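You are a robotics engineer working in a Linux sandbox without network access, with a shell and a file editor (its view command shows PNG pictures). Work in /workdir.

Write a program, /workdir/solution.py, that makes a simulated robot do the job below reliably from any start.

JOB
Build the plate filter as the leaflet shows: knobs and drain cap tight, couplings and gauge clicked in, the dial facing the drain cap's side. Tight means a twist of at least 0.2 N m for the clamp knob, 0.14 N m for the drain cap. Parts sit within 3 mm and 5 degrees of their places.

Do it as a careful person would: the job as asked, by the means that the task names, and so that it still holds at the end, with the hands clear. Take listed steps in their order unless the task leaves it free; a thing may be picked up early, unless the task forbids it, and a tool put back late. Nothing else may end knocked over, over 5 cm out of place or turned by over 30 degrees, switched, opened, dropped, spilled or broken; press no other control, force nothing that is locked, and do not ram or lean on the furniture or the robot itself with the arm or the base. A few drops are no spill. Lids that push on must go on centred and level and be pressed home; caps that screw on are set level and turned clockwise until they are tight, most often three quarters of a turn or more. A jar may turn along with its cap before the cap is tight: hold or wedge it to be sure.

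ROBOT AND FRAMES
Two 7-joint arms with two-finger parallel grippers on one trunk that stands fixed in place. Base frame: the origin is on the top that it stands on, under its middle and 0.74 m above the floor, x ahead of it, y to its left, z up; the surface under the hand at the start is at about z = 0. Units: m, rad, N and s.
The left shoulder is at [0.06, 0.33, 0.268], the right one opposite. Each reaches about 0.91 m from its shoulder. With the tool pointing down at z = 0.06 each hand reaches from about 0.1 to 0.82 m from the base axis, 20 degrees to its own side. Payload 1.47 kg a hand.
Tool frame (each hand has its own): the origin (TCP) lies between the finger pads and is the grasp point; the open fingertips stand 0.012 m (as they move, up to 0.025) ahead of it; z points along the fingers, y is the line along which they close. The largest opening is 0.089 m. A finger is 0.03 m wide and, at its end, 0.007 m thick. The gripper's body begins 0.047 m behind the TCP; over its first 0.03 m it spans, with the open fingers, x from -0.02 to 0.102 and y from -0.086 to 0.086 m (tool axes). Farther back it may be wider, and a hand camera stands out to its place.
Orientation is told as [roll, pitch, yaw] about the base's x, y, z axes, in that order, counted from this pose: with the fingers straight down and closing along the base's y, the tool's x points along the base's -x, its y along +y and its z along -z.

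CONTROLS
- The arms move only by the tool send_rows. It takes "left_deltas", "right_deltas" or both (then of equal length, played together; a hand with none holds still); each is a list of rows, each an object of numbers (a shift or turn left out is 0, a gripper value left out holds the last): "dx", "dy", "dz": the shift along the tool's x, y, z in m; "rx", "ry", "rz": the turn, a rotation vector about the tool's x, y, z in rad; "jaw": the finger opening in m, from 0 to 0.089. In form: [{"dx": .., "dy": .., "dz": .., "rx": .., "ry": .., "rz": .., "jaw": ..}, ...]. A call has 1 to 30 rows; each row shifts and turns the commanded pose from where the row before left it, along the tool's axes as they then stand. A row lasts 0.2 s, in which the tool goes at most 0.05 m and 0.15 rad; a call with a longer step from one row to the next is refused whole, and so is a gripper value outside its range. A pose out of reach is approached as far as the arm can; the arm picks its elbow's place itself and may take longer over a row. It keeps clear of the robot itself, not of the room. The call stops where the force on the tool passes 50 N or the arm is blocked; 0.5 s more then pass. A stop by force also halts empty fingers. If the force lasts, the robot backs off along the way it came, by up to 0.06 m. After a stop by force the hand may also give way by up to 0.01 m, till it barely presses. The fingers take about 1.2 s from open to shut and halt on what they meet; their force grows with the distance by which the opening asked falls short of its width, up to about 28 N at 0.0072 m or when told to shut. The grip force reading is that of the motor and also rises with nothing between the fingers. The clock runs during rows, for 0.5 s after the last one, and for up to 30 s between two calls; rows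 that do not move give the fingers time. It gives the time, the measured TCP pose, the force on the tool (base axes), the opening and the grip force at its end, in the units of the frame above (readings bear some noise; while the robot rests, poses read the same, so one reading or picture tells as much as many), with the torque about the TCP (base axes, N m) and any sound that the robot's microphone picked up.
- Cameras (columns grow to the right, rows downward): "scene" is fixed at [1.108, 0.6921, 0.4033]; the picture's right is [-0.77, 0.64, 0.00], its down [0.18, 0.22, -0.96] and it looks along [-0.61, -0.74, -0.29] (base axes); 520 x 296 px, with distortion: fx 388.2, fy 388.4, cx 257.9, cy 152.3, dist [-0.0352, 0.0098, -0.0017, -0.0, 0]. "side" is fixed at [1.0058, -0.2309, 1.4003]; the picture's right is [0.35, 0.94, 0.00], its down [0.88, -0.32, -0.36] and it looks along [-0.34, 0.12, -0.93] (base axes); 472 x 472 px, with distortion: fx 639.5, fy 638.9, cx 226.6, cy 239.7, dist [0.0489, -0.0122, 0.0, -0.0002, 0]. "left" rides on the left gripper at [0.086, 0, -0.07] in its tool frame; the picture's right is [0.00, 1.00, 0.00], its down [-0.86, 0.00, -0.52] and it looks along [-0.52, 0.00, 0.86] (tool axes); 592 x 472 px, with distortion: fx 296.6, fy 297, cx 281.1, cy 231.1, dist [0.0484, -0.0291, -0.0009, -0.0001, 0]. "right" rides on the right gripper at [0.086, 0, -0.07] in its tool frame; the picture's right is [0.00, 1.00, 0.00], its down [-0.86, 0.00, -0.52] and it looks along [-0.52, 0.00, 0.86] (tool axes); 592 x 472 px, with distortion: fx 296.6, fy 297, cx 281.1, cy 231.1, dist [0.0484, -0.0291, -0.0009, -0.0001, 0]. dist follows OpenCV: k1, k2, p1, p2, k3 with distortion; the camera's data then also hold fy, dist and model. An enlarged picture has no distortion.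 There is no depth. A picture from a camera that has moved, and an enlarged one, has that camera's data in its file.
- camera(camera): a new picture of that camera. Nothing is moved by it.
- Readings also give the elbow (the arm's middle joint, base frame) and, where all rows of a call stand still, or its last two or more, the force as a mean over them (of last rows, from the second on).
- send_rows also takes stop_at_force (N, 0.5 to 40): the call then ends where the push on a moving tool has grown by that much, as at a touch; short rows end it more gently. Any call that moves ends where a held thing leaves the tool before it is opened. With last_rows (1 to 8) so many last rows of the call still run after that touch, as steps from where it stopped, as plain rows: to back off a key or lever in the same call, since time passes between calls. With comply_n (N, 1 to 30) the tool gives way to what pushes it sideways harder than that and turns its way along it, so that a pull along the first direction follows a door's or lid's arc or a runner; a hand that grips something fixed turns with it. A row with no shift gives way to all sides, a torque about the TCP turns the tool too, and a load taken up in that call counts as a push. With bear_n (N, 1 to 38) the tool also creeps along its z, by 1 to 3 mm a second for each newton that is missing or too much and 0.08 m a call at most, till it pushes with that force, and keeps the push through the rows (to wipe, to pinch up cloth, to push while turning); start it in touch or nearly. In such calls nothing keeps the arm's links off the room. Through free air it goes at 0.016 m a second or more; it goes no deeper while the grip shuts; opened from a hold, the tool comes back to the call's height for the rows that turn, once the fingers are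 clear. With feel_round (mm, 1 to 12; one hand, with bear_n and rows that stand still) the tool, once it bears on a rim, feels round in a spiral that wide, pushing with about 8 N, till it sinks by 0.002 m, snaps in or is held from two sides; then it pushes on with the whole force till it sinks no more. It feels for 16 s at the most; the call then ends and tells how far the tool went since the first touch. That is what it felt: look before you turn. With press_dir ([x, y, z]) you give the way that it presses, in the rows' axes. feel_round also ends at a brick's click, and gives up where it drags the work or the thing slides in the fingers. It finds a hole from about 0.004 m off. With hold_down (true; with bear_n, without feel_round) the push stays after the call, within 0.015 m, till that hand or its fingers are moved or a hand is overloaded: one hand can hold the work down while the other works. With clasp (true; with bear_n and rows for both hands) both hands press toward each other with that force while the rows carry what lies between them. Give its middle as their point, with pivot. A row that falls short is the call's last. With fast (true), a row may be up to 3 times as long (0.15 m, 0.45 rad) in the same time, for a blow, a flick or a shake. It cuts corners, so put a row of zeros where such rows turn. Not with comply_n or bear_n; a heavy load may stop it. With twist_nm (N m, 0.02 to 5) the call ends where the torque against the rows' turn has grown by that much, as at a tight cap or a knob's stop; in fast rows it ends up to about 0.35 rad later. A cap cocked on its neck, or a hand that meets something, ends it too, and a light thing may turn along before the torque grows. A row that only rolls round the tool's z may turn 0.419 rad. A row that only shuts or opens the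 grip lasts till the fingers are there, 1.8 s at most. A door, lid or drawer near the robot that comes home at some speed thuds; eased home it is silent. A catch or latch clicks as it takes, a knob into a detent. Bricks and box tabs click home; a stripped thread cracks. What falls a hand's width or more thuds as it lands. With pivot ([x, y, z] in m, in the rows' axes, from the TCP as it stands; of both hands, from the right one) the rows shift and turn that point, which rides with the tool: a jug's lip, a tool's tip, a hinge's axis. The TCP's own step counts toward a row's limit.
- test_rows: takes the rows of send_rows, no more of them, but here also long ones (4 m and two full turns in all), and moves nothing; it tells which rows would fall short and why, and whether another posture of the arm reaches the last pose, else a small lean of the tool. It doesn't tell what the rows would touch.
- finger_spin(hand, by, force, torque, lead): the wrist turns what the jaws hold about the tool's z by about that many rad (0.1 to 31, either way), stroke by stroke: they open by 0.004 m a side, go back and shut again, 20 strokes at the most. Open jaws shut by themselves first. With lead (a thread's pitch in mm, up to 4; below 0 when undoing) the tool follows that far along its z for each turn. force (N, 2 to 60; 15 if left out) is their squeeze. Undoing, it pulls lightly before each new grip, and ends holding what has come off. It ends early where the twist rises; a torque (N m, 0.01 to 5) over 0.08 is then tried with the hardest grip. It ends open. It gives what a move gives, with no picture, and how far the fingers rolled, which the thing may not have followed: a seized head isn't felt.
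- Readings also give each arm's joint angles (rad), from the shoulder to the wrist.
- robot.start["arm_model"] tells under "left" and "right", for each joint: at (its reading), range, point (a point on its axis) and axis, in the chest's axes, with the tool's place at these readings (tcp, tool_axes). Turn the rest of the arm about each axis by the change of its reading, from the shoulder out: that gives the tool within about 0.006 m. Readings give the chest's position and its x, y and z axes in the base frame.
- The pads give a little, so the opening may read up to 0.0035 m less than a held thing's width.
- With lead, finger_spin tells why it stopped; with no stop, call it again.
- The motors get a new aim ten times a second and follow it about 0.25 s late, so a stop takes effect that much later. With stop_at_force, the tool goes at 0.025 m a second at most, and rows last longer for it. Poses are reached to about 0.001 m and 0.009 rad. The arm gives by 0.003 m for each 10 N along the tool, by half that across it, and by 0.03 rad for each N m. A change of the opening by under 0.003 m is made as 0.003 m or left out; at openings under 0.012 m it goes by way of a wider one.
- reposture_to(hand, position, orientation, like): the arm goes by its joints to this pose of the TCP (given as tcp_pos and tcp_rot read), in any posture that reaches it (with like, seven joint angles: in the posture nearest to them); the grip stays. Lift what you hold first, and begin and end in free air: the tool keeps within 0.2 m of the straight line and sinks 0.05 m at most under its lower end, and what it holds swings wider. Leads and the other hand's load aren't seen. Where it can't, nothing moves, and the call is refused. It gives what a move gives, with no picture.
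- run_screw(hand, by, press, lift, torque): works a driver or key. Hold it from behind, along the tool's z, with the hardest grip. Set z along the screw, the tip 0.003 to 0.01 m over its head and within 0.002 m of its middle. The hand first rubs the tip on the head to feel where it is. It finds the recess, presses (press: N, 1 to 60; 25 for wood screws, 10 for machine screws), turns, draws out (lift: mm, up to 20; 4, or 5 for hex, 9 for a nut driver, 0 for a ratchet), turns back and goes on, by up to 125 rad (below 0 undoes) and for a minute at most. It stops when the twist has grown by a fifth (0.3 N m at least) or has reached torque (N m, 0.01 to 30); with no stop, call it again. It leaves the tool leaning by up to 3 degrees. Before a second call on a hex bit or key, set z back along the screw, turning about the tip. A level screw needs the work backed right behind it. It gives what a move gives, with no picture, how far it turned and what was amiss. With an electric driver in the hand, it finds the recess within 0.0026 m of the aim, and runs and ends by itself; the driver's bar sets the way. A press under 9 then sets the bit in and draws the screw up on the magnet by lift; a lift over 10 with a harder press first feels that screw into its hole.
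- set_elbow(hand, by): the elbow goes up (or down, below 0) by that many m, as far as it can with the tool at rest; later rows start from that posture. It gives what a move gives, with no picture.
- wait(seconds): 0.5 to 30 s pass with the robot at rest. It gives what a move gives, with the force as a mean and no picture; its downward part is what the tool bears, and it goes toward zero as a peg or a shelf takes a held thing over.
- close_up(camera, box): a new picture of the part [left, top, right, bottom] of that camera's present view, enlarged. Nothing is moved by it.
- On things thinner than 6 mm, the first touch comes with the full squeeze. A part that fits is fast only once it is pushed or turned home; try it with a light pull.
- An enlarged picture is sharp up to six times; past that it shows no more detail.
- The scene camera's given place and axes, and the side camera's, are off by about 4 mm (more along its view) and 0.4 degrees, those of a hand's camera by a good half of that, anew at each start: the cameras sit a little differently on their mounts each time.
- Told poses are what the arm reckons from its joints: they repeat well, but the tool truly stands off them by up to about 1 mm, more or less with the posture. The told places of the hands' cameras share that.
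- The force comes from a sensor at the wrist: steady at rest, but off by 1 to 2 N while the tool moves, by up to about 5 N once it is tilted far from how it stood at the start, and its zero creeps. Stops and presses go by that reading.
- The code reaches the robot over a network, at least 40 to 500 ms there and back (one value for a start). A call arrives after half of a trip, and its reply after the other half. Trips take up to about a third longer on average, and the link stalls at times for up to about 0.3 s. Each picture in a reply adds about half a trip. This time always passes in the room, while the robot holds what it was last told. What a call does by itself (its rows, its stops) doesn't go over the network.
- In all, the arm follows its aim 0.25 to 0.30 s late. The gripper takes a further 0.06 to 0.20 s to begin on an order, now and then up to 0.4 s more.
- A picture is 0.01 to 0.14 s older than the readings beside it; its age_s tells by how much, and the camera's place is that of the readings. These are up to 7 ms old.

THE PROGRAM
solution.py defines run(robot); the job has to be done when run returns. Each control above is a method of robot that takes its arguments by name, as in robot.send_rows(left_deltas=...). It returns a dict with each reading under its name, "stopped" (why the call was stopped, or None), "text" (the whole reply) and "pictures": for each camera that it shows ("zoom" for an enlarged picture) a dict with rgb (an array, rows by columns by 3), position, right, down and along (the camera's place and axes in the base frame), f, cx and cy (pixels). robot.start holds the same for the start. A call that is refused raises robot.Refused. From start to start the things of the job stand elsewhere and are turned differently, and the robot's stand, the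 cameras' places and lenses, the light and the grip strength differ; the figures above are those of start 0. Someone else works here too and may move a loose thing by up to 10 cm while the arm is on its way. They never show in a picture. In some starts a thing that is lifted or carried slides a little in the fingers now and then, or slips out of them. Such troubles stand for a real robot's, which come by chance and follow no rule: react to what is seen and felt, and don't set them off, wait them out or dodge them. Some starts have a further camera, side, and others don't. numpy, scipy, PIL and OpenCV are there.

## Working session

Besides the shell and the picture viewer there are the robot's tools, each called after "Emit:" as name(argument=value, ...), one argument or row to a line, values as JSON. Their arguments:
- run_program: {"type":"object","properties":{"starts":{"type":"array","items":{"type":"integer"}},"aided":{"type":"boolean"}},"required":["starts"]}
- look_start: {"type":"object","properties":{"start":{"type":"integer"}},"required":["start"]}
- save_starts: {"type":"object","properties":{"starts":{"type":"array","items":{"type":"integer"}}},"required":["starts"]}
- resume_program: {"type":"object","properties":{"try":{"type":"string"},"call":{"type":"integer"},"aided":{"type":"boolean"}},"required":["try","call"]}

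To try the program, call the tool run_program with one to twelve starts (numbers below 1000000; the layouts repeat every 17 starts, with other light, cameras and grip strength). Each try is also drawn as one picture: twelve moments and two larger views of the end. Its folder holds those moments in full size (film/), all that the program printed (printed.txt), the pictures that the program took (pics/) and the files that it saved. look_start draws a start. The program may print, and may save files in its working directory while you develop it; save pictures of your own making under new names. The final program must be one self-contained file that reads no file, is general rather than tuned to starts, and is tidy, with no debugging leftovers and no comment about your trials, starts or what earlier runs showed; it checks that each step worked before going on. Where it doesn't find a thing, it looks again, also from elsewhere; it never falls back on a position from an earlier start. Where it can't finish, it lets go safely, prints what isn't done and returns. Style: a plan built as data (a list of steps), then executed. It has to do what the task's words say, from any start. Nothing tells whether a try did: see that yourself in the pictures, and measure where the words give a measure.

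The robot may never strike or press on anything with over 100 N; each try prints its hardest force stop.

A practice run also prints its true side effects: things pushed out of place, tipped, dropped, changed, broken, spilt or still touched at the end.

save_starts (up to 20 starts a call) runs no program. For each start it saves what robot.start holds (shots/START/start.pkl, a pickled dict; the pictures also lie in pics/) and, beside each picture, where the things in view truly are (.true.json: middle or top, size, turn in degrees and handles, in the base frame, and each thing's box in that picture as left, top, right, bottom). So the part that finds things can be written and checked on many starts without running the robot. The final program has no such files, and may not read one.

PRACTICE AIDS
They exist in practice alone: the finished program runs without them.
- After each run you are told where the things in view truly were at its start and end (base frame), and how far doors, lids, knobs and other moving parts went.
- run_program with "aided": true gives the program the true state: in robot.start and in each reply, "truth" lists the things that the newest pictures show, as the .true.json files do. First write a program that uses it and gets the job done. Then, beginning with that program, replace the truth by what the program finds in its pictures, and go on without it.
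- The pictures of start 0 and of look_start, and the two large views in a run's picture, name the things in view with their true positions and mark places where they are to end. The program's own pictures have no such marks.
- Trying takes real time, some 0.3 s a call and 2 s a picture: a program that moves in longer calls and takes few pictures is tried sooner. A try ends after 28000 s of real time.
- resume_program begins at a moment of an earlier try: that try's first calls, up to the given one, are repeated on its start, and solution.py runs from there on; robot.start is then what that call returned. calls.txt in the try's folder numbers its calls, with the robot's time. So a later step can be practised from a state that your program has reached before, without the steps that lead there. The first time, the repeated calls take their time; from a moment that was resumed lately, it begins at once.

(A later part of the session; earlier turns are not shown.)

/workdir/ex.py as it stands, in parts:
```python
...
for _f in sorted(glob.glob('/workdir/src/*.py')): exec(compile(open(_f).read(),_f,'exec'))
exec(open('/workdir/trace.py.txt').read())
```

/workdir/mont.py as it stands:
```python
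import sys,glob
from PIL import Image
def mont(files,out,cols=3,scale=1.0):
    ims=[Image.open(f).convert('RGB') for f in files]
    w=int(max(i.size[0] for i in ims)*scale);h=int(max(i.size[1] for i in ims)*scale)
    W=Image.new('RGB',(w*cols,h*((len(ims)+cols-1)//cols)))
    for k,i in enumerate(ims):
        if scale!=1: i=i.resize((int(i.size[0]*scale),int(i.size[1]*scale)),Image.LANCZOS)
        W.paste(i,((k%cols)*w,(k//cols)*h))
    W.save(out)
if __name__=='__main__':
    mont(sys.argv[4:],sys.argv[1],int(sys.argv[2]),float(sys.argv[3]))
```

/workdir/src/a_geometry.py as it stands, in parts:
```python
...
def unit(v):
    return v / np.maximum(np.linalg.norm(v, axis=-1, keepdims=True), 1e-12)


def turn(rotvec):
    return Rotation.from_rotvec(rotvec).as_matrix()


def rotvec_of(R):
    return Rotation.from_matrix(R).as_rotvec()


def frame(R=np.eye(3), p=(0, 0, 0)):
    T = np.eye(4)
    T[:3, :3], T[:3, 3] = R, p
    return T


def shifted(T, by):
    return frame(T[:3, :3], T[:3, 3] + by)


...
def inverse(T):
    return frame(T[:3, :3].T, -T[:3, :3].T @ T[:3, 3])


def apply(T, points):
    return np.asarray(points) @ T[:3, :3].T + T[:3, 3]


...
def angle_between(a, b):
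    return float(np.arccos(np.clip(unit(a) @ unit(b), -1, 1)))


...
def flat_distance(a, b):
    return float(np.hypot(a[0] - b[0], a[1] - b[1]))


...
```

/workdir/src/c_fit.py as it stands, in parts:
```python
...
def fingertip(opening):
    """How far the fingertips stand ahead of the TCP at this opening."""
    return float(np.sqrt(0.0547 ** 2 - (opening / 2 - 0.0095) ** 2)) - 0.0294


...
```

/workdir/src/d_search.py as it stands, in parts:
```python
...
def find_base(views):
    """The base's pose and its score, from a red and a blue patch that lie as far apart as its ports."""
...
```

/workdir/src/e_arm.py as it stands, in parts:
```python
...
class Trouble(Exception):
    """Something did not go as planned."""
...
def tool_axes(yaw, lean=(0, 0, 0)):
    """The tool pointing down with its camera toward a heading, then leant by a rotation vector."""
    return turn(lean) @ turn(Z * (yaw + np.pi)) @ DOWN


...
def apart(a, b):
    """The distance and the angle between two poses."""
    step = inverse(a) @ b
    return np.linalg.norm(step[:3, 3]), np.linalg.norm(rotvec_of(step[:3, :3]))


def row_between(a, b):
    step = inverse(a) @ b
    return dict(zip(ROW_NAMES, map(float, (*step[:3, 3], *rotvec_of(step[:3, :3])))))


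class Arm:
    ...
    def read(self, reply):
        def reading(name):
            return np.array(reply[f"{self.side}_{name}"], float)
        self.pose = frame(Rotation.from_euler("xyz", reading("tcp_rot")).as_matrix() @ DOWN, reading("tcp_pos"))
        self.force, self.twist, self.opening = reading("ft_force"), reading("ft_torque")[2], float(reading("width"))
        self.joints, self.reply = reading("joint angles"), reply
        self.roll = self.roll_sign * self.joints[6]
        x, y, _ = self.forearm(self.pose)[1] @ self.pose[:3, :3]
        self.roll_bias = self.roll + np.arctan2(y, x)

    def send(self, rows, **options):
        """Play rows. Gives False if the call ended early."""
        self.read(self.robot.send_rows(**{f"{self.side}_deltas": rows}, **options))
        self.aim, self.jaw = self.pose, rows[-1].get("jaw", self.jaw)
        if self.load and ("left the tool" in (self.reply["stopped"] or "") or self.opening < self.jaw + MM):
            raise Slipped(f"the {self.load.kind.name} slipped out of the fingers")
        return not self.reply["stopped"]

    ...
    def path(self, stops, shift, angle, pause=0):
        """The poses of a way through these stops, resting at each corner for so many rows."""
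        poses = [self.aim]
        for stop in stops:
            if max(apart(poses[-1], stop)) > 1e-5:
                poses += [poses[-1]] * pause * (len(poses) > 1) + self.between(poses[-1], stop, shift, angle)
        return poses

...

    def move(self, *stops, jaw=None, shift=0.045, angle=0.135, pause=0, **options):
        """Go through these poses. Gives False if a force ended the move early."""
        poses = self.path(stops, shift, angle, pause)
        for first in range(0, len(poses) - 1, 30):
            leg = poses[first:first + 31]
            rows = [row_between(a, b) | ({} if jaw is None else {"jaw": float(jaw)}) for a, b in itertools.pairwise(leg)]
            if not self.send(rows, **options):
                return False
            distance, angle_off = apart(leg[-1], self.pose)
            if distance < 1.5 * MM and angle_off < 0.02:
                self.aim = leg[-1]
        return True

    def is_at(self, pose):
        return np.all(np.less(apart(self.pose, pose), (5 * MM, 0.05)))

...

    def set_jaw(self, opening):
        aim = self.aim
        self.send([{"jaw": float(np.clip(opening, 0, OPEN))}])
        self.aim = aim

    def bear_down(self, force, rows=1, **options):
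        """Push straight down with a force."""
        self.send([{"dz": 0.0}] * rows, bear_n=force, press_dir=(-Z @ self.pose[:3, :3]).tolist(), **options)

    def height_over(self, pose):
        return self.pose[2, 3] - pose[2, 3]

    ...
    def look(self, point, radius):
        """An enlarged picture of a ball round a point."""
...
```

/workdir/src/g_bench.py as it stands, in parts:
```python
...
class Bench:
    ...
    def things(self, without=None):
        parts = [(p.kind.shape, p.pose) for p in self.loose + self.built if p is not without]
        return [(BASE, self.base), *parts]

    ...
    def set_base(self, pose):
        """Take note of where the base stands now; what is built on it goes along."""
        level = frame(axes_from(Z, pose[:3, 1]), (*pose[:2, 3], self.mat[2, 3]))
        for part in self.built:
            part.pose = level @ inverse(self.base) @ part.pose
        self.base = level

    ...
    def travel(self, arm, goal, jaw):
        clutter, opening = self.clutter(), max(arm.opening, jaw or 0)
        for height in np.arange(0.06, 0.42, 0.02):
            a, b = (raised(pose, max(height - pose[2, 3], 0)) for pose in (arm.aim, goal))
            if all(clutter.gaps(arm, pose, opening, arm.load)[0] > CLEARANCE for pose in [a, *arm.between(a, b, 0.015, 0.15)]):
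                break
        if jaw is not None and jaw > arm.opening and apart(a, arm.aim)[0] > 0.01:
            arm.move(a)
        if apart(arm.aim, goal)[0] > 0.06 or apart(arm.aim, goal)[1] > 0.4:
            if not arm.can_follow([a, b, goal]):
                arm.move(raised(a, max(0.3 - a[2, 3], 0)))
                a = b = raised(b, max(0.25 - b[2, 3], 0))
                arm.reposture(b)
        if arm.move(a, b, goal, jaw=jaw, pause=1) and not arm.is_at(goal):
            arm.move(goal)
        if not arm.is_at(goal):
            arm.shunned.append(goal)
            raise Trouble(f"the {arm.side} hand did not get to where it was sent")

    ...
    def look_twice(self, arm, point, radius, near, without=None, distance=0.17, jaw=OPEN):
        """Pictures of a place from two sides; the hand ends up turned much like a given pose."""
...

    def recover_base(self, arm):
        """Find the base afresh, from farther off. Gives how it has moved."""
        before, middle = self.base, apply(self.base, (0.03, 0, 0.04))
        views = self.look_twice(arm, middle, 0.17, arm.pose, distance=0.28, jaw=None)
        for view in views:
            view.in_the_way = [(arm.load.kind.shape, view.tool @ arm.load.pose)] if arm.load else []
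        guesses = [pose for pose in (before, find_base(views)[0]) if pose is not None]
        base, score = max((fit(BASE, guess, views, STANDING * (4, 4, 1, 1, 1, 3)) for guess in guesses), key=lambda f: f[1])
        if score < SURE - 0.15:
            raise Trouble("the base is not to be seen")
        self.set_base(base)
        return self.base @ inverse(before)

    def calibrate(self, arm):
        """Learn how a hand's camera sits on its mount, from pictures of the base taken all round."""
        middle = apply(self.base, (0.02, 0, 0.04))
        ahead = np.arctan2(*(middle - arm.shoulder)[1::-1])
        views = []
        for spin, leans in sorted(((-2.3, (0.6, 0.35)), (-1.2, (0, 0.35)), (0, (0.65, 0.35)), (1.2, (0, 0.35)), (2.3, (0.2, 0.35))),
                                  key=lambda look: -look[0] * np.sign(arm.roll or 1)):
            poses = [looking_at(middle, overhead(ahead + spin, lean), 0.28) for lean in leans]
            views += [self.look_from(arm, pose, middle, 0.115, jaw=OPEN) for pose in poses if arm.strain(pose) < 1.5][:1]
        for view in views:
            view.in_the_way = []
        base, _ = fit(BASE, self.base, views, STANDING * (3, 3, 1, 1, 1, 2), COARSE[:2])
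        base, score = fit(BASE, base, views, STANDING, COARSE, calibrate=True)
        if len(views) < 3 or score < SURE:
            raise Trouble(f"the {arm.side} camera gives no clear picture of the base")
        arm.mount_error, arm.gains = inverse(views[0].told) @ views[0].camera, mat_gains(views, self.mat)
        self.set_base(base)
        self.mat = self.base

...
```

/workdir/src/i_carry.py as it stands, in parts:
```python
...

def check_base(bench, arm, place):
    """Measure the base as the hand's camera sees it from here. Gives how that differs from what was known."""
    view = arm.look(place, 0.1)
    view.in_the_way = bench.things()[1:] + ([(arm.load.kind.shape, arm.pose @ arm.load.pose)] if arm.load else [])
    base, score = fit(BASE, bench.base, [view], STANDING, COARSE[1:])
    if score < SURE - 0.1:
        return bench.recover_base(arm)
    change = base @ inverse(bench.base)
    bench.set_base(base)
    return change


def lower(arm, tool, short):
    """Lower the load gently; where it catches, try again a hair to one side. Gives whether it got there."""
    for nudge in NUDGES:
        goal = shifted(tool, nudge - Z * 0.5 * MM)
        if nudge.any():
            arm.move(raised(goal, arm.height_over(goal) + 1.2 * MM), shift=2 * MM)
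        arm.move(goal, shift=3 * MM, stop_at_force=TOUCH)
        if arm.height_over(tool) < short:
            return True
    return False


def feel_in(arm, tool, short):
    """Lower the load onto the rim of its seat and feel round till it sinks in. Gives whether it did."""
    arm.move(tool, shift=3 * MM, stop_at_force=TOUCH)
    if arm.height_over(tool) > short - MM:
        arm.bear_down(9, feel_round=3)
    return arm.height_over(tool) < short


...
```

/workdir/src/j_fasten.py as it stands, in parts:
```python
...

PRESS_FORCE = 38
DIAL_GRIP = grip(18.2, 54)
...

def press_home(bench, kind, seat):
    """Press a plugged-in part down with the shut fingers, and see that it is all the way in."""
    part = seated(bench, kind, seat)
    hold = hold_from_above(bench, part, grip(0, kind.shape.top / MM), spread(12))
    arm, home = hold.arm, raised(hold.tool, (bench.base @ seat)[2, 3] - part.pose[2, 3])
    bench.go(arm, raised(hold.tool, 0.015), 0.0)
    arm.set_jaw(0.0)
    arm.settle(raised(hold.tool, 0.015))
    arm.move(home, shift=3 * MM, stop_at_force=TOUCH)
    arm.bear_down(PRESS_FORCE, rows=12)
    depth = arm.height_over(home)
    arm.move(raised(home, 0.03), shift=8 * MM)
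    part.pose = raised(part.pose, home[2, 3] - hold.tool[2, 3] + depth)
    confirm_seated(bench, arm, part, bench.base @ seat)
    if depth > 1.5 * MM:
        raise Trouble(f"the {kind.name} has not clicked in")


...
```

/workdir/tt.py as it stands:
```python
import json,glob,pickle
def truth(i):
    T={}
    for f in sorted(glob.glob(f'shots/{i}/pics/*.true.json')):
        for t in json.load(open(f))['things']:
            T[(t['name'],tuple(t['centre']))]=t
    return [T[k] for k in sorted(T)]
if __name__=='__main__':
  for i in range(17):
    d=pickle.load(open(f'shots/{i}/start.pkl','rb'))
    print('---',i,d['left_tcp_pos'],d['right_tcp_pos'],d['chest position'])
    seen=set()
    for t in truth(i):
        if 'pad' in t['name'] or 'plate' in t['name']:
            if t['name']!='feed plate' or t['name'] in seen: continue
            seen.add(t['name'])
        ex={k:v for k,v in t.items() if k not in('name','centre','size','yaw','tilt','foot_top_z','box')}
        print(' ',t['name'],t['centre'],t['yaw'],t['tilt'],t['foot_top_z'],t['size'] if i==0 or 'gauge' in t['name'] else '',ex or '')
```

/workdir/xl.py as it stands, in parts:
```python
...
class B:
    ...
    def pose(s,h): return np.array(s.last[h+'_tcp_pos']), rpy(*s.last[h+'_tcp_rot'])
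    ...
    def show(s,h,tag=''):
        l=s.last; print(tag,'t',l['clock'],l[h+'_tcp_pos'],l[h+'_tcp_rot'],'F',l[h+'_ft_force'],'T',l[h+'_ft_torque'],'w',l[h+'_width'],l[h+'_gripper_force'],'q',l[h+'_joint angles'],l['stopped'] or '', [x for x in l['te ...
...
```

View /workdir/runs/029_start0/film.png

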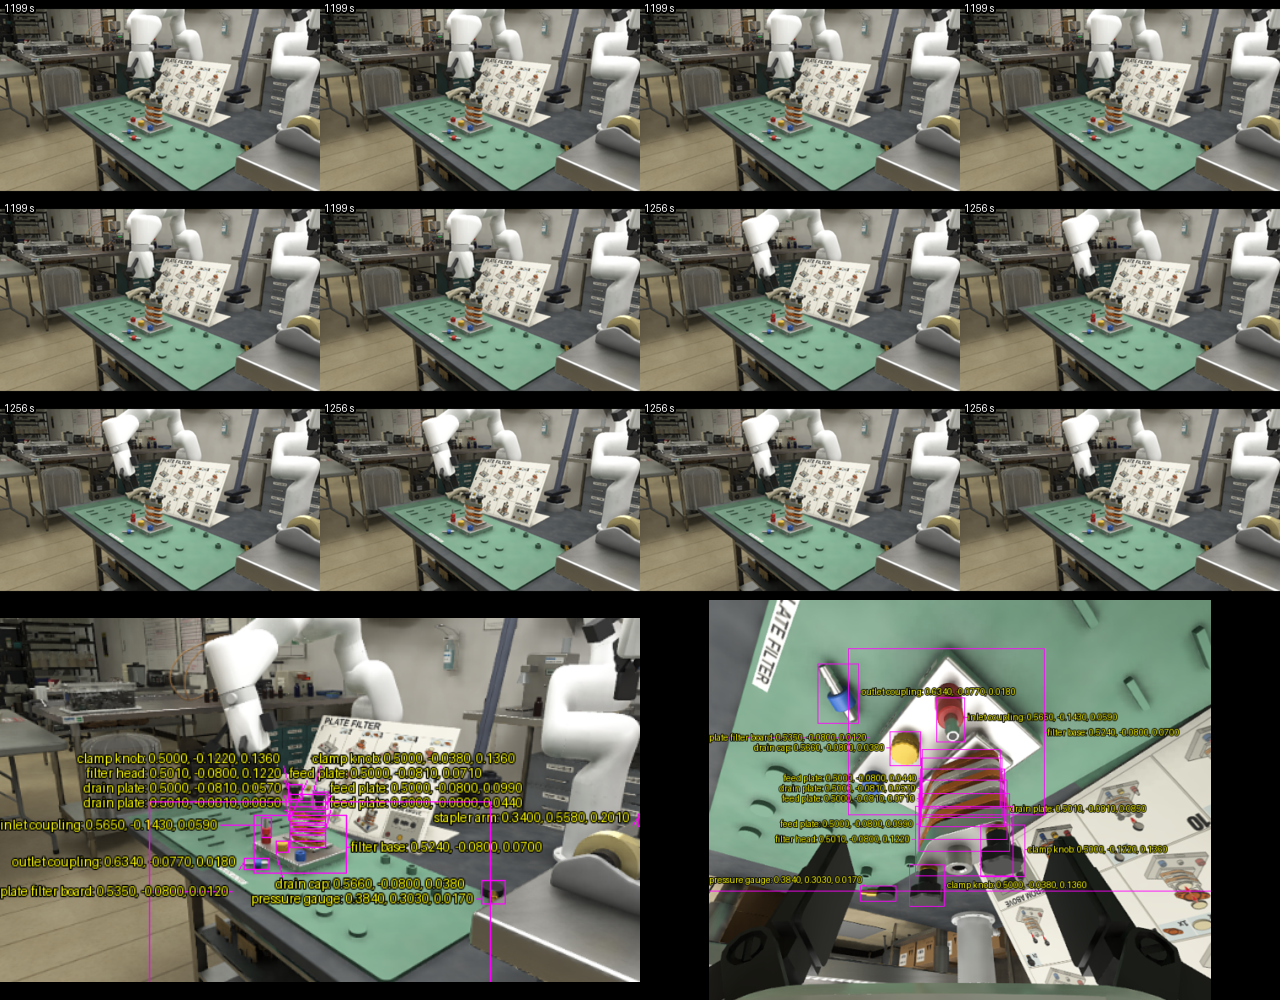

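```bash
cd /workdir; python mont.py v/a.png 2 1 runs/029_start0/pics/919_zoom.png runs/029_start0/pics/927_zoom.png start0/pics/000_scene.png start0/pics/000_side.png; grep -h -o "the [a-z]* [a-z ]* leant on [a-z, 0-9N]*" runs/*/dbg.txt runs/*/printed.txt | sort | uniq -c
```

```text
      1 the right upper arm leant on something, up to 4 N
      2 the right upper arm leant on something, up to 5 N
      1 the right upper arm leant on something, up to 6 N
      1 the right upper arm leant on something, up to 8 N
```

View /workdir/v/a.png

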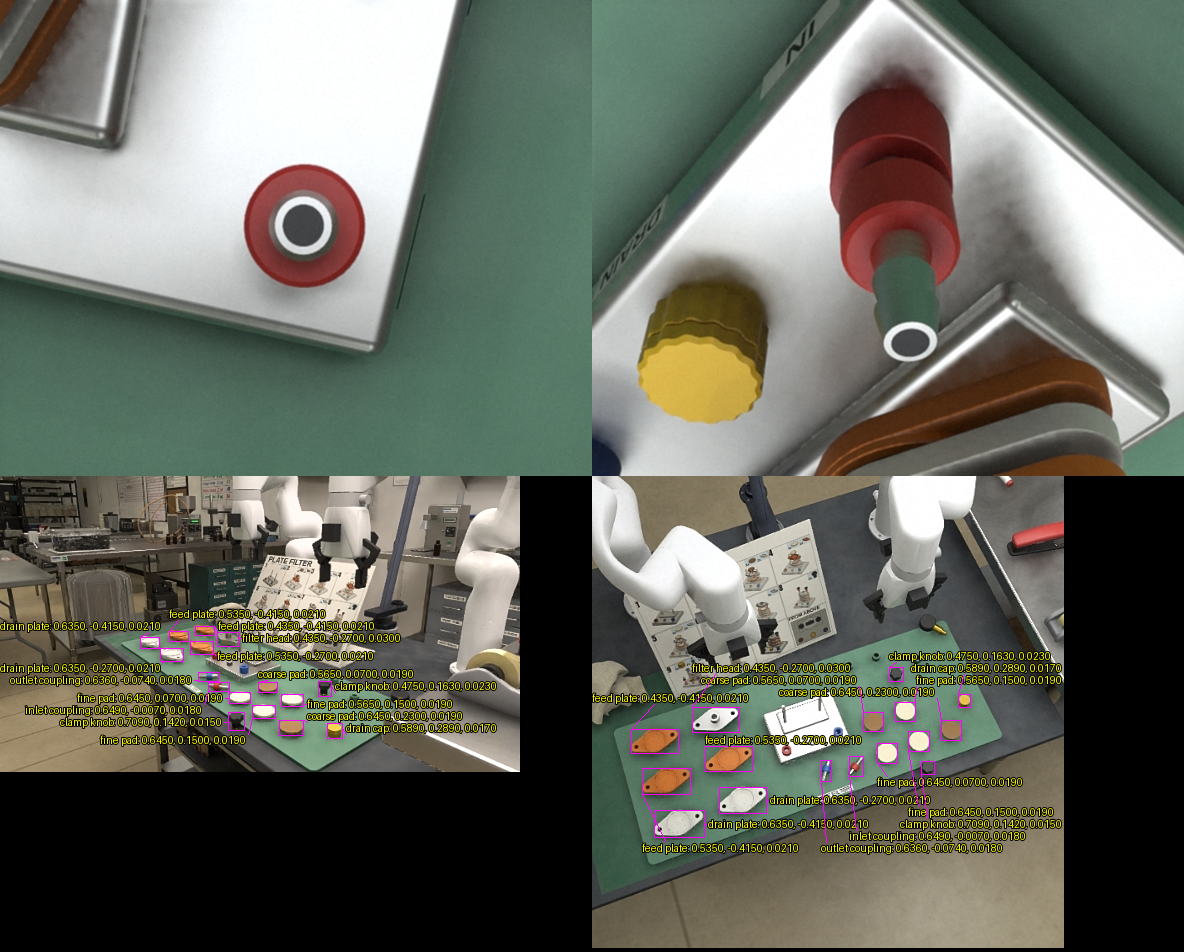

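```bash
cd /workdir; grep -l "leant on" runs/*/dbg.txt runs/*/printed.txt; grep -h "leant on" runs/02[07]*/dbg.txt runs/01*/dbg.txt | cut -c1-250 | head; cat > /tmp/ik.py <<'EOF'
exec(open('/workdir/dev.py').read())
from scipy.optimize import least_squares
d=pickle.load(open('/workdir/shots/0/start.pkl','rb'))
def fk(side,q):
    m=d['arm_model'][side]; T=np.eye(4); pts=[]
    for k in range(7):
        p,a=np.array(m['point'][k]),np.array(m['axis'][k]); pts.append(apply(T,p))
        R=turn(a*(q[k]-m['at'][k])); T=T@frame(R,p-R@p)
    c=np.array(d['chest position'])
    return shifted(T@frame(np.array(m['tool_axes']).T,m['tcp']),c),np.array(pts)+c
def ik(side,T,q3,q0=None):
    m=d['arm_model'][side]
    def f(q):
        e=inverse(fk(side,q)[0])@T; return np.r_[e[:3,3]*5,rotvec_of(e[:3,:3]),q[2]-q3]
    lo,hi=np.array(m['range']).T
    return min((least_squares(f,np.clip([q1,0.3,q3,1.5,q5,1,q7],lo+.01,hi-.01),bounds=(lo,hi)) for q1 in(-1,1) for q5 in (-1.5,0,1.5) for q7 in(-2,0,2)),key=lambda r:r.cost)
if __name__=='__main__':
  np.set_printoptions(precision=3,suppress=True)
  print(d['arm_model']['right'])
  st=pickle.load(open('/workdir/runs/027_start0/step17.pkl','rb')); L=st['leaflet']@LEAFLET_LEAN
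  print('leaflet top corners',apply(L,[(0,-.21,.297),(0,.21,.297)]))
  T=frame(tool_axes(1.747,(1.03,0.189,0)),(0.5695,-0.1615,0.0741))
  for q3 in (1.2,0.6,0,-0.6):
    r=ik('right',T,q3); print(q3,r.cost,r.x); print(fk('right',r.x)[1][[1,3,5]])
EOF
python /tmp/ik.py
```

```text
runs/027_start0/dbg.txt
runs/029_start0/dbg.txt
1396  1883 3182 send8 {'stop_at_force': 3.5} r(570.6 -165.2 66.6|y1.753 l1.321,0.235) r-2.63 q3 2.4 F[ 0.   0.6 -0.6] T0.03 w19.7 ['the right upper arm leant on something, up to 6 N', 'stopped in row 6 (right hand): FORCE']
1400  1887 3196 send5 {'stop_at_force': 3.5} r(570.3 -165.3 66.7|y1.751 l1.321,0.234) r-2.63 q3 2.4 F[ 0.5  0.4 -0.7] T0.01 w19.7 ['the right upper arm leant on something, up to 5 N', 'stopped in row 3 (right hand): FORCE']
1416  1904 3253 send5 {'stop_at_force': 3.5} r(569.8 -165.0 66.1|y1.756 l1.324,0.232) r-2.64 q3 2.3 F[ 2.2  2.6 -0.9] T-0.05 w19.7 ['the right upper arm leant on something, up to 8 N', 'stopped in row 3 (right hand): FORCE']
{'at': [1.42454, -0.47735, -0.86184, 2.14484, -0.36634, 1.33745, -2.43124], 'range': [[-3.05433, 3.05433], [-2.02458, 2.05949], [-3.05433, 3.05433], [-0.05236, 3.15905], [-3.05433, 3.05433], [-1.65806, 3.10669], [-3.05433, 3.05433]], 'point': [[0.06, -0.33, 0.0], [0.06, -0.33, 0.0], [0.0404, -0.4632, 0.2603], [0.0842, -0.439, 0.276], [0.3677, -0.2319, 0.2672], [0.3677, -0.2319, 0.2672], [0.4253, -0.1823, 0.1702]], 'axis': [[0.0, 0.0, 1.0], [-0.9893, 0.1458, 0.0], [-0.067, -0.4546, 0.8882], [-0.5458, 0.7619, 0.3488], [0.7377, 0.6343, -0.2311], [-0.6519, 0.7583, 0.0002], [0.0, 0.0003, -1.0]], 'slides': [False, False, False, False, False, False, False], 'tcp': [0.4253, -0.1823, 0.0204], 'tool_axes': [[-1.0, 0.0002, 0.0], [0.0002, 1.0, 0.0003], [0.0, 0.0003, -1.0]]}
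leaflet top corners [[ 0.193 -0.348  0.257]
 [ 0.161  0.07   0.257]]
1.2 7.821677174833274e-31 [-1.012  1.266  1.2    1.884 -0.136  0.867 -1.714]
[[ 0.06  -0.33   0.268]
 [ 0.253 -0.546  0.338]
 [ 0.533 -0.38   0.207]]
0.6 3.496831709184285e-30 [-0.327  1.351  0.6    0.912 -2.711 -1.29   1.122]
[[ 0.06  -0.33   0.268]
 [ 0.349 -0.397  0.29 ]
 [ 0.678 -0.376  0.169]]
0 3.920410064469619e-31 [-0.043  0.66   0.     1.806  1.069  1.298 -2.45 ]
[[ 0.06  -0.33   0.268]
 [ 0.281 -0.34   0.467]
 [ 0.555 -0.352  0.248]]
-0.6 1.830928726460726e-30 [ 0.436  0.763 -0.6    1.783  1.351  1.583 -2.539]
[[ 0.06  -0.33   0.268]
 [ 0.285 -0.258  0.45 ]
 [ 0.56  -0.349  0.252]]
```

```bash
cd /workdir
cat > /tmp/ed.py <<'EOF'
def sub(f,a,b,c=1):
    f=f if '.' in f else __import__('glob').glob('/workdir/src/%s_*.py'%f)[0]
    s=open(f).read(); assert a in s,(f,a); open(f,'w').write(s.replace(a,b,c))
def between(f,a,b,new):
    f=f if '.' in f else __import__('glob').glob('/workdir/src/%s_*.py'%f)[0]
    s=open(f).read(); i=s.index(a); j=s.index(b,i) if b else len(s); open(f,'w').write(s[:i]+new+s[j:])
EOF
cp /tmp/ed.py /workdir/ed.py
python - <<'EOF'
from ed import *
sub('e','''        self.joints, self.reply = reading("joint angles"), reply
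''','''        self.joints, self.elbow, self.reply = reading("joint angles"), reading("elbow"), reply
''')
sub('e','''    def set_jaw(self, opening):''','''    def raise_elbow(self):
        """Bring the elbow back on top if it has sunk to one side, where the arm could meet the room."""
        aside = unit(np.cross(Z, apply(self.pose, WRIST) - self.shoulder))
        if abs((self.elbow - self.shoulder) @ aside) > 0.11:
            self.read(self.robot.set_elbow(hand=self.side, by=0.3))
            self.aim = self.pose

    def shift(self, by):
        """Shift the pose that the arm is told to hold, wherever a load has pushed it."""
        self.send([row_between(self.pose, shifted(self.pose, by))])

    def set_jaw(self, opening):''')
sub('g','''        if arm.move(a, b, goal, jaw=jaw, pause=1) and not arm.is_at(goal):
            arm.move(goal)
''','''        if angle_between(a[:3, 2], b[:3, 2]) > 0.5:
            arm.move(a, b, jaw=jaw, pause=1)
            arm.raise_elbow()
            a = b
        if arm.move(a, b, goal, jaw=jaw, pause=1):
            arm.raise_elbow()
            if not arm.is_at(goal):
                arm.move(goal)
''')
sub('j',"PRESS_FORCE = 38","PRESS_FORCE = 45\nGIVE = 0.3 * MM      # by which the arm yields along the tool for each newton")
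sub('j','''def press_home(bench, kind, seat):''','''def push_straight(arm, home):
    """Push down, harder step by step, till the tool is home, and ease off. Gives how far above home it got.

    The arm bends sideways under the load, which would jam the part: each step takes that back.
    """
    tip, level = Z * fingertip(0), np.array([1, 1, 0])
    start, zero, lead, sent = apply(arm.pose, tip), arm.force, 0 * X, 0 * X
    for _ in range(14):
        force = arm.force - zero
        if force[2] > PRESS_FORCE - 2 or force[2] > 20 and arm.height_over(home) < MM:
            break
        drift = (apply(arm.pose, tip) - start - force * GIVE / 2) * level
        lead = lead - 0.4 * drift
        step = lead - drift - Z * min(2.2 * MM, (PRESS_FORCE - force[2]) * GIVE)
        arm.shift(step)
        sent = sent + step
    height = arm.height_over(home)
    arm.shift(Z * 2 * MM - sent)
    return height


def press_home(bench, kind, seat):''')
sub('j','''    arm.bear_down(PRESS_FORCE, rows=12)
    depth = arm.height_over(home)
''','''    depth = push_straight(arm, home)
''')
sub('e','''    def bear_down(self, force, rows=1, **options):
        """Push straight down with a force."""
        self.send([{"dz": 0.0}] * rows, bear_n=force, press_dir=(-Z @ self.pose[:3, :3]).tolist(), **options)

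''','')
sub('i','arm.bear_down(9, feel_round=3)','arm.send([{"dz": 0.0}], bear_n=9, feel_round=3, press_dir=(-Z @ arm.pose[:3, :3]).tolist())')
T='trace.py.txt'
sub(T,"or 'sound' in a.reply['text']:","or len(_extra(a.reply))>0 or sys._getframe(2).f_code.co_name=='shift':")
sub(T,"def show(a,tag=''):","def _extra(l): return [x[:330] for x in l['text'].split('\\n') if x and not x.startswith(('left','right','chest','clock'))]\ndef show(a,tag=''):")
sub(T,"q3 {a.joints[2]:.1f} F","q3 {a.joints[2]:.1f} e{a.elbow[2]:.2f} F")
sub(T,"            if n=='close_up': _S.pics+=1","            if n=='set_elbow': P('ELBOW',k['hand'],r[k['hand']+'_elbow'],r[k['hand']+'_joint angles'],_extra(r))\n            if n=='close_up': _S.pics+=1")
sub(T,"a,'send%d %s'%(len(rows),k or ''))","a,'send%d %s'%(len(rows),{x:(round(float(y),2) if np.isscalar(y) else '') for x,y in k.items()} or ''))")
EOF
python -c "exec(open('dev.py').read())"
```

```text
(no output)
```

Emit:
resume_program(
  try="027_start0",
  call=834,
  aided=true,
)

```text
start 0: the program ran to its end; ended at 1455 s after 171 calls; force stops 0; side effects: none; picture: runs/030_start0/film.png
truly, at the start (base frame, m): feed plate middle [0.535, -0.27, 0.021], turned 90.0 degrees; coarse pad middle [0.645, 0.23, 0.019], turned 90.0 degrees; drain plate middle [0.635, -0.415, 0.021], turned 90.0 degrees; coarse pad middle [0.565, 0.07, 0.019], turned 90.0 degrees; feed plate middle [0.435, -0.415, 0.021], turned 90.0 degrees; fine pad middle [0.645, 0.07, 0.019], turned 90.0 degrees; drain plate middle [0.635, -0.27, 0.021], turned 90.0 degrees; fine pad middle [0.565, 0.15, 0.019], turned 90.0 degrees; feed plate middle [0.535, -0.415, 0.021], turned 90.0 degrees; fine pad middle [0.645, 0.15, 0.019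], turned 90.0 degrees; filter head middle [0.435, -0.27, 0.03], turned 90.0 degrees; clamp knob middle [0.709, 0.142, 0.015], turned 55.0 degrees; clamp knob middle [0.475, 0.163, 0.023], turned 49.0 degrees; inlet coupling middle [0.649, -0.007, 0.018], turned 124.0 degrees; outlet coupling middle [0.636, -0.074, 0.018], turned -36.0 degrees; drain cap middle [0.589, 0.289, 0.017], turned 161.0 degrees
truly, at the end (base frame, m): feed plate middle [0.5, -0.08, 0.044], turned 90.0 degrees; drain plate middle [0.501, -0.081, 0.085], turned 90.0 degrees; feed plate middle [0.5, -0.08, 0.099], turned 90.0 degrees; drain plate middle [0.5, -0.081, 0.057], turned 90.0 degrees; feed plate middle [0.5, -0.081, 0.071], turned 90.0 degrees; filter head middle [0.501, -0.08, 0.122], turned 90.0 degrees; clamp knob middle [0.5, -0.038, 0.136], turned -68.0 degrees; clamp knob middle [0.5, -0.122, 0.136], turned -75.0 degrees; inlet coupling middle [0.566, -0.142, 0.055], turned -97.0 degrees; outlet coupling middle [0.565, -0.018, 0.055], turned 139.0 degrees; drain cap middle [0.566, -0.08, 0.038], turned 135.0 degrees; pressure gauge middle [0.402, -0.009, 0.017], turned 138.0 degrees; filter base middle [0.524, -0.08, 0.07], turned 90.0 degrees; plate filter board middle [0.535, -0.08, 0.012], turned 90.0 degrees; plate filter leaflet middle [0.241, -0.144, 0.133], turned 96.0 degrees; cloth pan board middle [0.383, 0.02, -0.216], turned 90.0 degrees
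truly, parts that move: stapler arm turns from 0 (shut) to 9 (open) degrees: -0 at the start, -0 to -0 on the way, -0 at the end
gauge in the head: the gauge would not go down into place
```

```bash
cd /workdir; cut -c1-360 runs/030_start0/dbg.txt
```

```text
 834     0    0 === STEP 17 red coupling in its port
 834     0    3 ROUTE red coupling (662.5 -28.4 19.9|t91.0 y-236.3) pick r(644.1 -0.1 39.0|y2.160 l-0.460,-0.287) c0.61 r-1.3 o35 put r(568.0 -161.2 69.7|y1.738 l1.033,0.175) c0.58 r-2.3 o27 g0.00 cpu2.8
 840  1207   14 examine red coupling 0.65 (659.4 -29.4 19.4|t90.3 y-236.3) d [-3.1 -1.  -0.2] nv 2
 840  1207   14 examine red coupling 0.64 (659.4 -29.4 19.4|t90.3 y-236.4) d [ 0.  -0.   0.1] nv 2
 840  1207   15 ROUTE red coupling (659.4 -29.4 19.4|t90.3 y-236.3) pick r(641.1 -1.3 38.9|y2.161 l-0.449,-0.280) c0.55 r-1.0 o35 put r(568.0 -161.2 69.7|y1.738 l1.033,0.175) c0.58 r-2.3 o27 g0.00 cpu1.3
 846  1216   24 send9 {'stop_at_force': 4.5} r(641.9 -2.0 37.7|y2.154 l-0.453,-0.283) r-1.06 q3 0.4 e0.38 F[0.3 0.  0.5] T-0.04 w34.8 
 847  1218   30 send1  r(641.1 -1.1 37.7|y2.154 l-0.453,-0.283) r-1.06 q3 0.4 e0.38 F[0.5 0.2 0.6] T-0.05 w20.0 
 850  1225   45 send19  r(568.2 -160.7 99.9|y1.738 l1.034,0.174) r-1.76 q3 1.2 e0.37 F[0.8 0.7 0. ] T0.1 w20.0 ['the right upper arm leant on something, up to 4 N']
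 851  1226   51 ELBOW right [0.2642, -0.4038, 0.4721] [-0.464, 0.654, 0.503, 1.859, 0.824, 1.119, -2.295] []
 853  1228   56 check_load 0.78 (564.2 -142.2 51.4|t0.4 y-79.9) d [-0.6  0.7  0.2] rot [-0.  -0.2  0.1]
 854  1228   57 check_base 0.65 (499.7 -79.8 7.2|t0.0 y-0.0) d [ 0.5 -0.5 -0.8] rot [-0.  -0.   0.4]
 858  1232   74 send8 {'stop_at_force': 3.5} r(569.6 -161.2 74.2|y1.734 l1.024,0.183) r-2.31 q3 0.5 e0.46 F[ 1.   0.6 -0.6] T0.07 w20.0 ['stopped in row 6 (right hand): FORCE']
 859  1243  122 send1 {'bear_n': 9.0, 'feel_round': 3.0, 'press_dir': ''} r(570.2 -160.2 68.3|y1.751 l1.040,0.214) r-2.31 q3 0.5 e0.45 F[ 0.6  0.  -0.2] T0.08 w20.0 ['the right tool went since the first touch: [0.0007, 0.001, -0.0052]', 'stopped in row 1 (right hand): it sank and bears again, or is held from two sides']
 864  1249  130 sight red coupling 0.71 (565.5 -141.7 35.8|t2.2 y-76.6) d [0.  0.3 0.5] nv 1
 864  1249  130 === STEP 18 red coupling clicked in
 871  1262  147 send7 {'stop_at_force': 3.5} r(566.3 -141.5 108.5|y-1.335 l0.000,-0.005) r1.66 q3 -0.1 e0.52 F[-0.1 -0.2  1.3] T-0.02 w0.0 ['stopped in row 7 (right hand): FORCE']
 872  1263  150 send1  r(566.4 -141.2 108.4|y-1.337 l-0.000,-0.007) r1.66 q3 -0.1 e0.52 F[ 0.1 -0.9  3.7] T-0.02 w0.0 
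 873  1264  154 send1  r(566.8 -141.2 108.4|y-1.336 l0.002,-0.009) r1.66 q3 -0.1 e0.52 F[-0.9 -0.1  6.7] T-0.01 w0.0 
 874  1265  157 send1  r(566.5 -141.4 108.3|y-1.336 l0.003,-0.014) r1.66 q3 -0.1 e0.52 F[ 0.1  0.5 10.1] T-0.02 w0.0 
 875  1266  160 send1  r(566.6 -141.5 108.3|y-1.336 l0.006,-0.015) r1.66 q3 -0.1 e0.52 F[-0.7  0.1 13.2] T-0.02 w0.0 
 876  1266  164 send1  r(566.0 -141.8 108.2|y-1.336 l0.006,-0.018) r1.66 q3 -0.1 e0.52 F[-0.1  0.1 15.4] T-0.02 w0.0 
 877  1267  167 send1  r(566.0 -141.3 108.0|y-1.336 l0.005,-0.022) r1.66 q3 -0.1 e0.52 F[-0.2 -0.2 17.8] T-0.02 w0.0 
 878  1268  171 send1  r(565.4 -141.4 107.6|y-1.336 l0.008,-0.025) r1.66 q3 -0.1 e0.52 F[-0.1  0.2 20. ] T-0.02 w0.0 
 879  1269  175 send1  r(565.5 -142.9 107.0|y-1.334 l0.010,-0.024) r1.66 q3 -0.1 e0.52 F[-1.   0.1 22.9] T-0.02 w0.0 
 880  1270  179 send1  r(565.4 -142.7 103.4|y-1.337 l0.006,-0.023) r1.66 q3 -0.1 e0.52 F[-0.1 -1.3 20.7] T-0.02 w0.0 ['heard: snap']
 881  1271  184 send1  r(565.7 -142.6 103.3|y-1.338 l0.005,-0.020) r1.66 q3 -0.1 e0.52 F[-2.8 -3.5 25.1] T0.05 w0.0 
 882  1272  187 send1  r(565.8 -141.4 110.5|y-1.338 l0.002,0.000) r1.66 q3 -0.1 e0.52 F[0.2 0.1 0.1] T-0.03 w0.0 
 886  1276  193 sight red coupling 0.65 (565.3 -142.6 30.0|t2.4 y-70.8) d [-0.7 -0.8  0.2] nv 1
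 886  1276  193 === STEP 19 blue coupling in its port
 886  1276  195 ROUTE blue coupling (615.8 -59.7 17.5|t87.9 y-36.0) pick r(639.9 -77.1 39.7|y-0.634 l0.196,0.287) c0.61 r0.9 o35 put r(555.1 0.5 66.8|y-1.048 l-1.028,-0.593) c1.02 r2.2 o27 g0.15 cpu2.0
 892  1282  204 examine blue coupling 0.61 (613.0 -62.4 18.8|t90.3 y-35.4) d [-2.6 -2.5  0.4] nv 2
 892  1282  204 examine blue coupling 0.62 (613.0 -62.4 18.8|t90.4 y-35.4) d [ 0.  -0.   0.1] nv 2
 892  1282  207 ROUTE blue coupling (613.0 -62.4 18.8|t90.4 y-35.4) pick r(638.1 -80.0 39.7|y-0.620 l0.218,0.325) c0.73 r0.8 o35 put r(555.1 0.5 66.8|y-1.048 l-1.028,-0.593) c1.02 r2.2 o27 g0.15 cpu2.0
 897  1292  215 send9 {'stop_at_force': 4.5} r(638.1 -80.0 39.8|y-0.622 l0.216,0.321) r0.86 q3 0.1 e0.38 F[0.  0.1 0.5] T-0.01 w34.8 
 898  1294  221 send1  r(638.1 -80.0 39.7|y-0.622 l0.216,0.321) r0.86 q3 0.1 e0.38 F[0.  0.1 0.6] T-0.01 w20.0 
 903  1302  236 check_load 0.77 (564.9 -17.5 51.4|t0.7 y-240.3) d [-0.4 -0.2  0.2] rot [ 0.3  0.  -0. ]
 904  1302  238 check_base 0.63 (499.4 -79.7 7.1|t0.0 y-0.2) d [-0.2  0.1 -0.9] rot [ 0.   0.  -0.2]
 908  1306  255 send8 {'stop_at_force': 3.5} r(555.2 0.7 70.0|y-1.052 l-1.032,-0.592) r2.27 q3 -0.3 e0.36 F[ 0.  -0.3 -0.1] T0.0 w20.0 ['stopped in row 6 (right hand): FORCE']
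 909  1314  298 send1 {'bear_n': 9.0, 'feel_round': 3.0, 'press_dir': ''} r(554.4 1.1 66.4|y-1.074 l-1.043,-0.601) r2.30 q3 -0.3 e0.36 F[ 0.2 -0.3  0.9] T0.01 w20.0 ['the right tool went since the first touch: [-0.0009, 0.0001, -0.0024]', 'stopped in row 1 (right hand): it sank and bears again, or is held from two sides']
 916  1322  310 sight blue coupling 0.69 (565.5 -17.6 36.8|t2.7 y-246.6) d [-0.1  0.3  0.4] nv 1
 916  1322  310 === STEP 20 blue coupling clicked in
 924  1336  327 send8 {'stop_at_force': 3.5} r(565.4 -17.5 109.8|y2.509 l-0.006,-0.004) r-1.77 q3 0.4 e0.49 F[0.2 0.  0.3] T-0.02 w0.0 ['stopped in row 8 (right hand): FORCE']
 925  1337  329 send1  r(566.0 -17.3 109.8|y2.507 l-0.004,-0.008) r-1.77 q3 0.4 e0.49 F[0.2 0.1 3.1] T-0.03 w0.0 
 926  1338  333 send1  r(565.2 -17.2 109.7|y2.507 l-0.004,-0.010) r-1.76 q3 0.4 e0.49 F[0.2 0.1 5.9] T-0.03 w0.0 
 927  1338  336 send1  r(565.8 -17.8 109.2|y2.506 l-0.003,-0.013) r-1.76 q3 0.4 e0.49 F[ 0.1 -0.4  8.2] T-0.03 w0.0 
 928  1339  340 send1  r(565.2 -17.6 108.8|y2.505 l-0.001,-0.010) r-1.76 q3 0.4 e0.49 F[ 0.2 -0.6 10.6] T-0.03 w0.0 
 929  1340  344 send1  r(565.3 -17.1 108.3|y2.505 l-0.000,-0.012) r-1.76 q3 0.4 e0.49 F[ 0.2 -0.7 13. ] T-0.03 w0.0 
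 930  1341  347 send1  r(565.6 -18.1 108.3|y2.505 l0.001,-0.013) r-1.76 q3 0.4 e0.49 F[ 0.3 -0.9 14.7] T-0.02 w0.0 
 931  1342  351 send1  r(565.0 -17.6 107.4|y2.505 l0.002,-0.016) r-1.76 q3 0.4 e0.49 F[ 0.4 -0.9 16.8] T-0.03 w0.0 
 932  1342  355 send1  r(564.9 -18.4 104.0|y2.505 l0.003,-0.017) r-1.76 q3 0.4 e0.49 F[ 1.3 -0.5 15.2] T-0.02 w0.0 ['heard: snap']
 933  1343  358 send1  r(565.1 -18.2 103.9|y2.505 l0.003,-0.020) r-1.76 q3 0.4 e0.49 F[ 1.5 -1.  18.2] T-0.01 w0.0 
 934  1344  361 send1  r(565.6 -17.9 103.5|y2.505 l0.003,-0.022) r-1.76 q3 0.4 e0.49 F[ 1.4 -1.4 20.7] T-0.02 w0.0 
 935  1345  364 send1  r(565.2 -17.5 111.7|y2.507 l-0.003,-0.001) r-1.77 q3 0.4 e0.49 F[0.1 0.4 0.2] T-0.02 w0.0 
 939  1349  371 sight blue coupling 0.75 (565.2 -17.4 30.8|t1.8 y-248.0) d [ 0.  -0.4  0.8] nv 1
 939  1349  371 === STEP 21 gauge in the head
 939  1349  372 ROUTE gauge (413.8 323.1 15.8|t88.6 y-145.2) pick l(363.9 288.0 38.8|y0.603 l0.393,-0.546) c0.36 r-2.4 o55 put l(478.0 -79.6 189.1|y3.138 l-0.003,-0.873) c0.32 r1.4 o47 g0.00 cpu0.6
 948  1363  385 ELBOW left [-0.0061, 0.2829, 0.554] [-0.19, -0.387, 0.707, 2.82, -0.169, 0.642, 1.74] []
 949  1363  387 examine gauge 0.78 (414.5 323.5 16.9|t90.0 y-145.5) d [ 0.6  0.6 -0.1] nv 2
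 949  1363  387 examine gauge 0.78 (414.5 323.5 16.9|t90.0 y-145.5) d [ 1.1 -0.5  2.2] nv 2
 949  1363  387 ROUTE gauge (414.5 323.5 16.9|t90.0 y-145.5) pick l(363.8 288.5 38.2|y0.600 l0.400,-0.573) c0.19 r-2.1 o55 put l(478.0 -79.6 189.1|y3.138 l-0.003,-0.873) c0.32 r1.4 o47 g0.00 cpu0.3
 955  1371  395 send9 {'stop_at_force': 4.5} l(363.8 288.8 37.6|y0.593 l0.392,-0.574) r-2.60 q3 0.4 e0.56 F[-0.1  1.  -0.1] T-0.06 w54.8 
 956  1373  401 send1  l(363.7 288.7 37.7|y0.593 l0.392,-0.574) r-2.60 q3 0.4 e0.56 F[-0.1  0.9  0.3] T-0.05 w40.0 
 961  1384  418 check_load 0.73 (496.1 -80.6 146.2|t1.2 y-0.8) d [0.  0.2 0.1] rot [-0.1  0.7  0. ]
 962  1384  419 check_base 0.00 (499.4 -79.7 8.0|t0.0 y-0.2) d [0. 0. 0.] rot [0. 0. 0.]
 970  1397  440 find_base (499.9 -80.3 6.8|t0.0 y-0.1) 0.5070079680347593
 970  1397  441 recover_base 0.39 (499.9 -80.4 7.3|t0.0 y-0.1) d [ 0.5 -0.7 -0.7] rot [-0.   0.   0.2]
 970  1397  441 recover_base 0.39 (499.9 -80.4 6.9|t0.0 y-0.1) d [-0.  -0.   0.1] rot [-0.  0.  0.]
 974  1403  452 check_load 0.72 (499.8 -81.7 144.8|t0.4 y-0.1) d [ 0.  -0.1 -0.3] rot [-0.1 -0.   0. ]
 975  1403  453 check_base 0.00 (499.9 -80.4 8.0|t0.0 y-0.1) d [0. 0. 0.] rot [0. 0. 0.]
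 983  1417  477 find_base (500.1 -80.3 6.7|t0.0 y-0.1) 0.5083014013274992
 983  1417  477 recover_base 0.39 (499.9 -80.4 6.9|t0.0 y-0.1) d [ 0.  -0.  -1.1] rot [-0.  0.  0.]
 983  1417  478 recover_base 0.39 (499.9 -80.4 6.6|t0.0 y-0.1) d [-0.2 -0.  -0.2] rot [-0.   0.   0.1]
 987  1423  491 check_load 0.74 (500.2 -81.7 145.0|t0.3 y0.1) d [-0.3 -0.1 -0.2] rot [-0.1 -0.1 -0. ]
 988  1423  493 check_base 0.00 (499.9 -80.4 8.0|t0.0 y-0.1) d [0. 0. 0.] rot [0. 0. 0.]
 996  1437  520 find_base (499.7 -80.5 6.4|t0.0 y-0.1) 0.502773056612895
 996  1437  520 recover_base 0.39 (499.7 -80.6 7.0|t0.0 y-0.1) d [-0.2 -0.2 -1. ] rot [-0. -0.  0.]
 996  1437  520 recover_base 0.39 (499.7 -80.6 6.5|t0.1 y-0.1) d [-0.1 -0.1  0.1] rot [-0.1 -0.   0. ]
 999  1443  532 TROUBLE Trouble('the gauge would not go down into place')
1003  1452  548  send8 {'stop_at_force': 3.5} l(418.3 8.2 38.0|y-2.313 l-0.501,0.462) r2.35 q3 0.2 e0.50 F[0.1 2.1 0. ] T0.12 w40.0 ['stopped in row 8 (left hand): FORCE']
1005  1455  551 GAVE UP
```

```bash
cd /workdir
python - <<'EOF'
from ed import *
between('e','    def move(self','    def is_at','''    def move(self, *stops, jaw=None, shift=0.045, angle=0.135, pause=0, roaming=False, **options):
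        """Go through these poses, if roaming in short legs that mind the elbow. Gives False if a force ended the move early."""
        poses = self.path(stops, shift, angle, pause)
        while len(poses) > 1:
            leg = poses[:31]
            if roaming:
                leg = list(itertools.takewhile(lambda pose: angle_between(pose[:3, 2], poses[0][:3, 2]) < 0.5, leg))
            rows = [row_between(a, b) | ({} if jaw is None else {"jaw": float(jaw)}) for a, b in itertools.pairwise(leg)]
            if not self.send(rows, **options):
                return False
            if roaming:
                self.raise_elbow()
            distance, angle_off = apart(leg[-1], self.pose)
            if distance < 1.5 * MM and angle_off < 0.02:
                self.aim = leg[-1]
            poses = poses[len(rows):]
        return True

''')
between('g','        if angle_between(a[:3, 2], b[:3, 2]) > 0.5:','        if not arm.is_at(goal):\n            arm.shunned','''        if arm.move(a, b, goal, jaw=jaw, pause=1, roaming=True) and not arm.is_at(goal):
            arm.move(goal)
''')
between('g','    def recover_base','    def calibrate','''    def recover_base(self, arm):
        """Find the base afresh, from farther off. Gives how it has moved."""
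        before, middle = self.base, apply(self.base, (0.03, 0, 0.04))
        views = self.look_twice(arm, middle, 0.17, arm.pose, distance=0.28, jaw=None)

        def fitted(guess):
            stack = [(p.kind.shape, guess @ inverse(before) @ p.pose) for p in self.built] if guess is not None else []
            for view in views:
                view.in_the_way = stack + arm.carried(view.tool)
            return fit(BASE, guess, views, STANDING * (4, 4, 1, 1, 1, 3)) if guess is not None else (None, 0.0)

        base, score = max(fitted(None), fitted(find_base(views)[0]), fitted(before), key=lambda f: f[1])
        if score < SURE - 0.1:
            raise Trouble("the base is not to be seen")
        self.set_base(base)
        return self.base @ inverse(before)

''')
between('g','    def recover_base','    def calibrate','''    def recover_base(self, arm):
        """Find the base afresh, from farther off. Gives how it has moved."""
        before, middle = self.base, apply(self.base, (0.03, 0, 0.04))
        views = self.look_twice(arm, middle, 0.17, arm.pose, distance=0.28, jaw=None)
        for view in views:
            view.in_the_way = arm.carried(view.tool)
        fits = []
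        for guess in (pose for pose in (before, find_base(views)[0]) if pose is not None):
            for view in views:
                view.in_the_way = arm.carried(view.tool) + [(p.kind.shape, guess @ inverse(before) @ p.pose) for p in self.built]
            fits.append(fit(BASE, guess, views, STANDING * (4, 4, 1, 1, 1, 3)))
        base, score = max(fits, key=lambda f: f[1])
        if score < SURE - 0.1:
            raise Trouble("the base is not to be seen")
        self.set_base(base)
        return self.base @ inverse(before)

''')
sub('e','''    def height_over(self, pose):''','''    def carried(self, tool):
        """The load, if any, as a shape with its pose when the tool is at this pose."""
        return [(self.load.kind.shape, tool @ self.load.pose)] if self.load else []

    def height_over(self, pose):''')
between('i','def check_base','def lower','''def check_base(bench, arm, place):
    """Measure the base from here, or the head if the place is on it. Gives how that differs from what was known."""
    head = next((p for p in bench.built if p.kind.family == "head" and flat_distance(p.middle, place) < 0.02), None)
    shape, known = (head.kind.shape, head.pose) if head else (BASE, bench.base)
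    view = arm.look(place, 0.07 if head else 0.1)
    view.in_the_way = bench.things(head)[1:] + arm.carried(arm.pose)
    seen, score = fit(shape, known, [view], STANDING, COARSE[1:])
    if score < SURE - 0.1:
        return bench.recover_base(arm)
    change = seen @ inverse(known)
    bench.set_base(change @ bench.base)
    return change


''')
sub('j','PRESS_FORCE = 45\nGIVE = 0.3 * MM      # by which the arm yields along the tool for each newton','PRESS_FORCE = 46\nGIVE_DOWN, GIVE_ACROSS = 0.6 * MM, 0.15 * MM      # by which the arm yields for each newton')
between('j','    for _ in range(14):','        arm.shift(step)','''    for _ in range(20):
        force = arm.force - zero
        if "snap" in arm.reply["text"] or force[2] > (PRESS_FORCE - 2 if arm.height_over(home) > MM else 25):
            break
        drift = (apply(arm.pose, tip) - start - force * GIVE_ACROSS) * level
        lead = lead - 0.4 * drift
        step = lead - drift - Z * GIVE_DOWN * min(5, PRESS_FORCE - force[2])
''')
EOF
python -c "exec(open('dev.py').read())"
```

```text
(no output)
```

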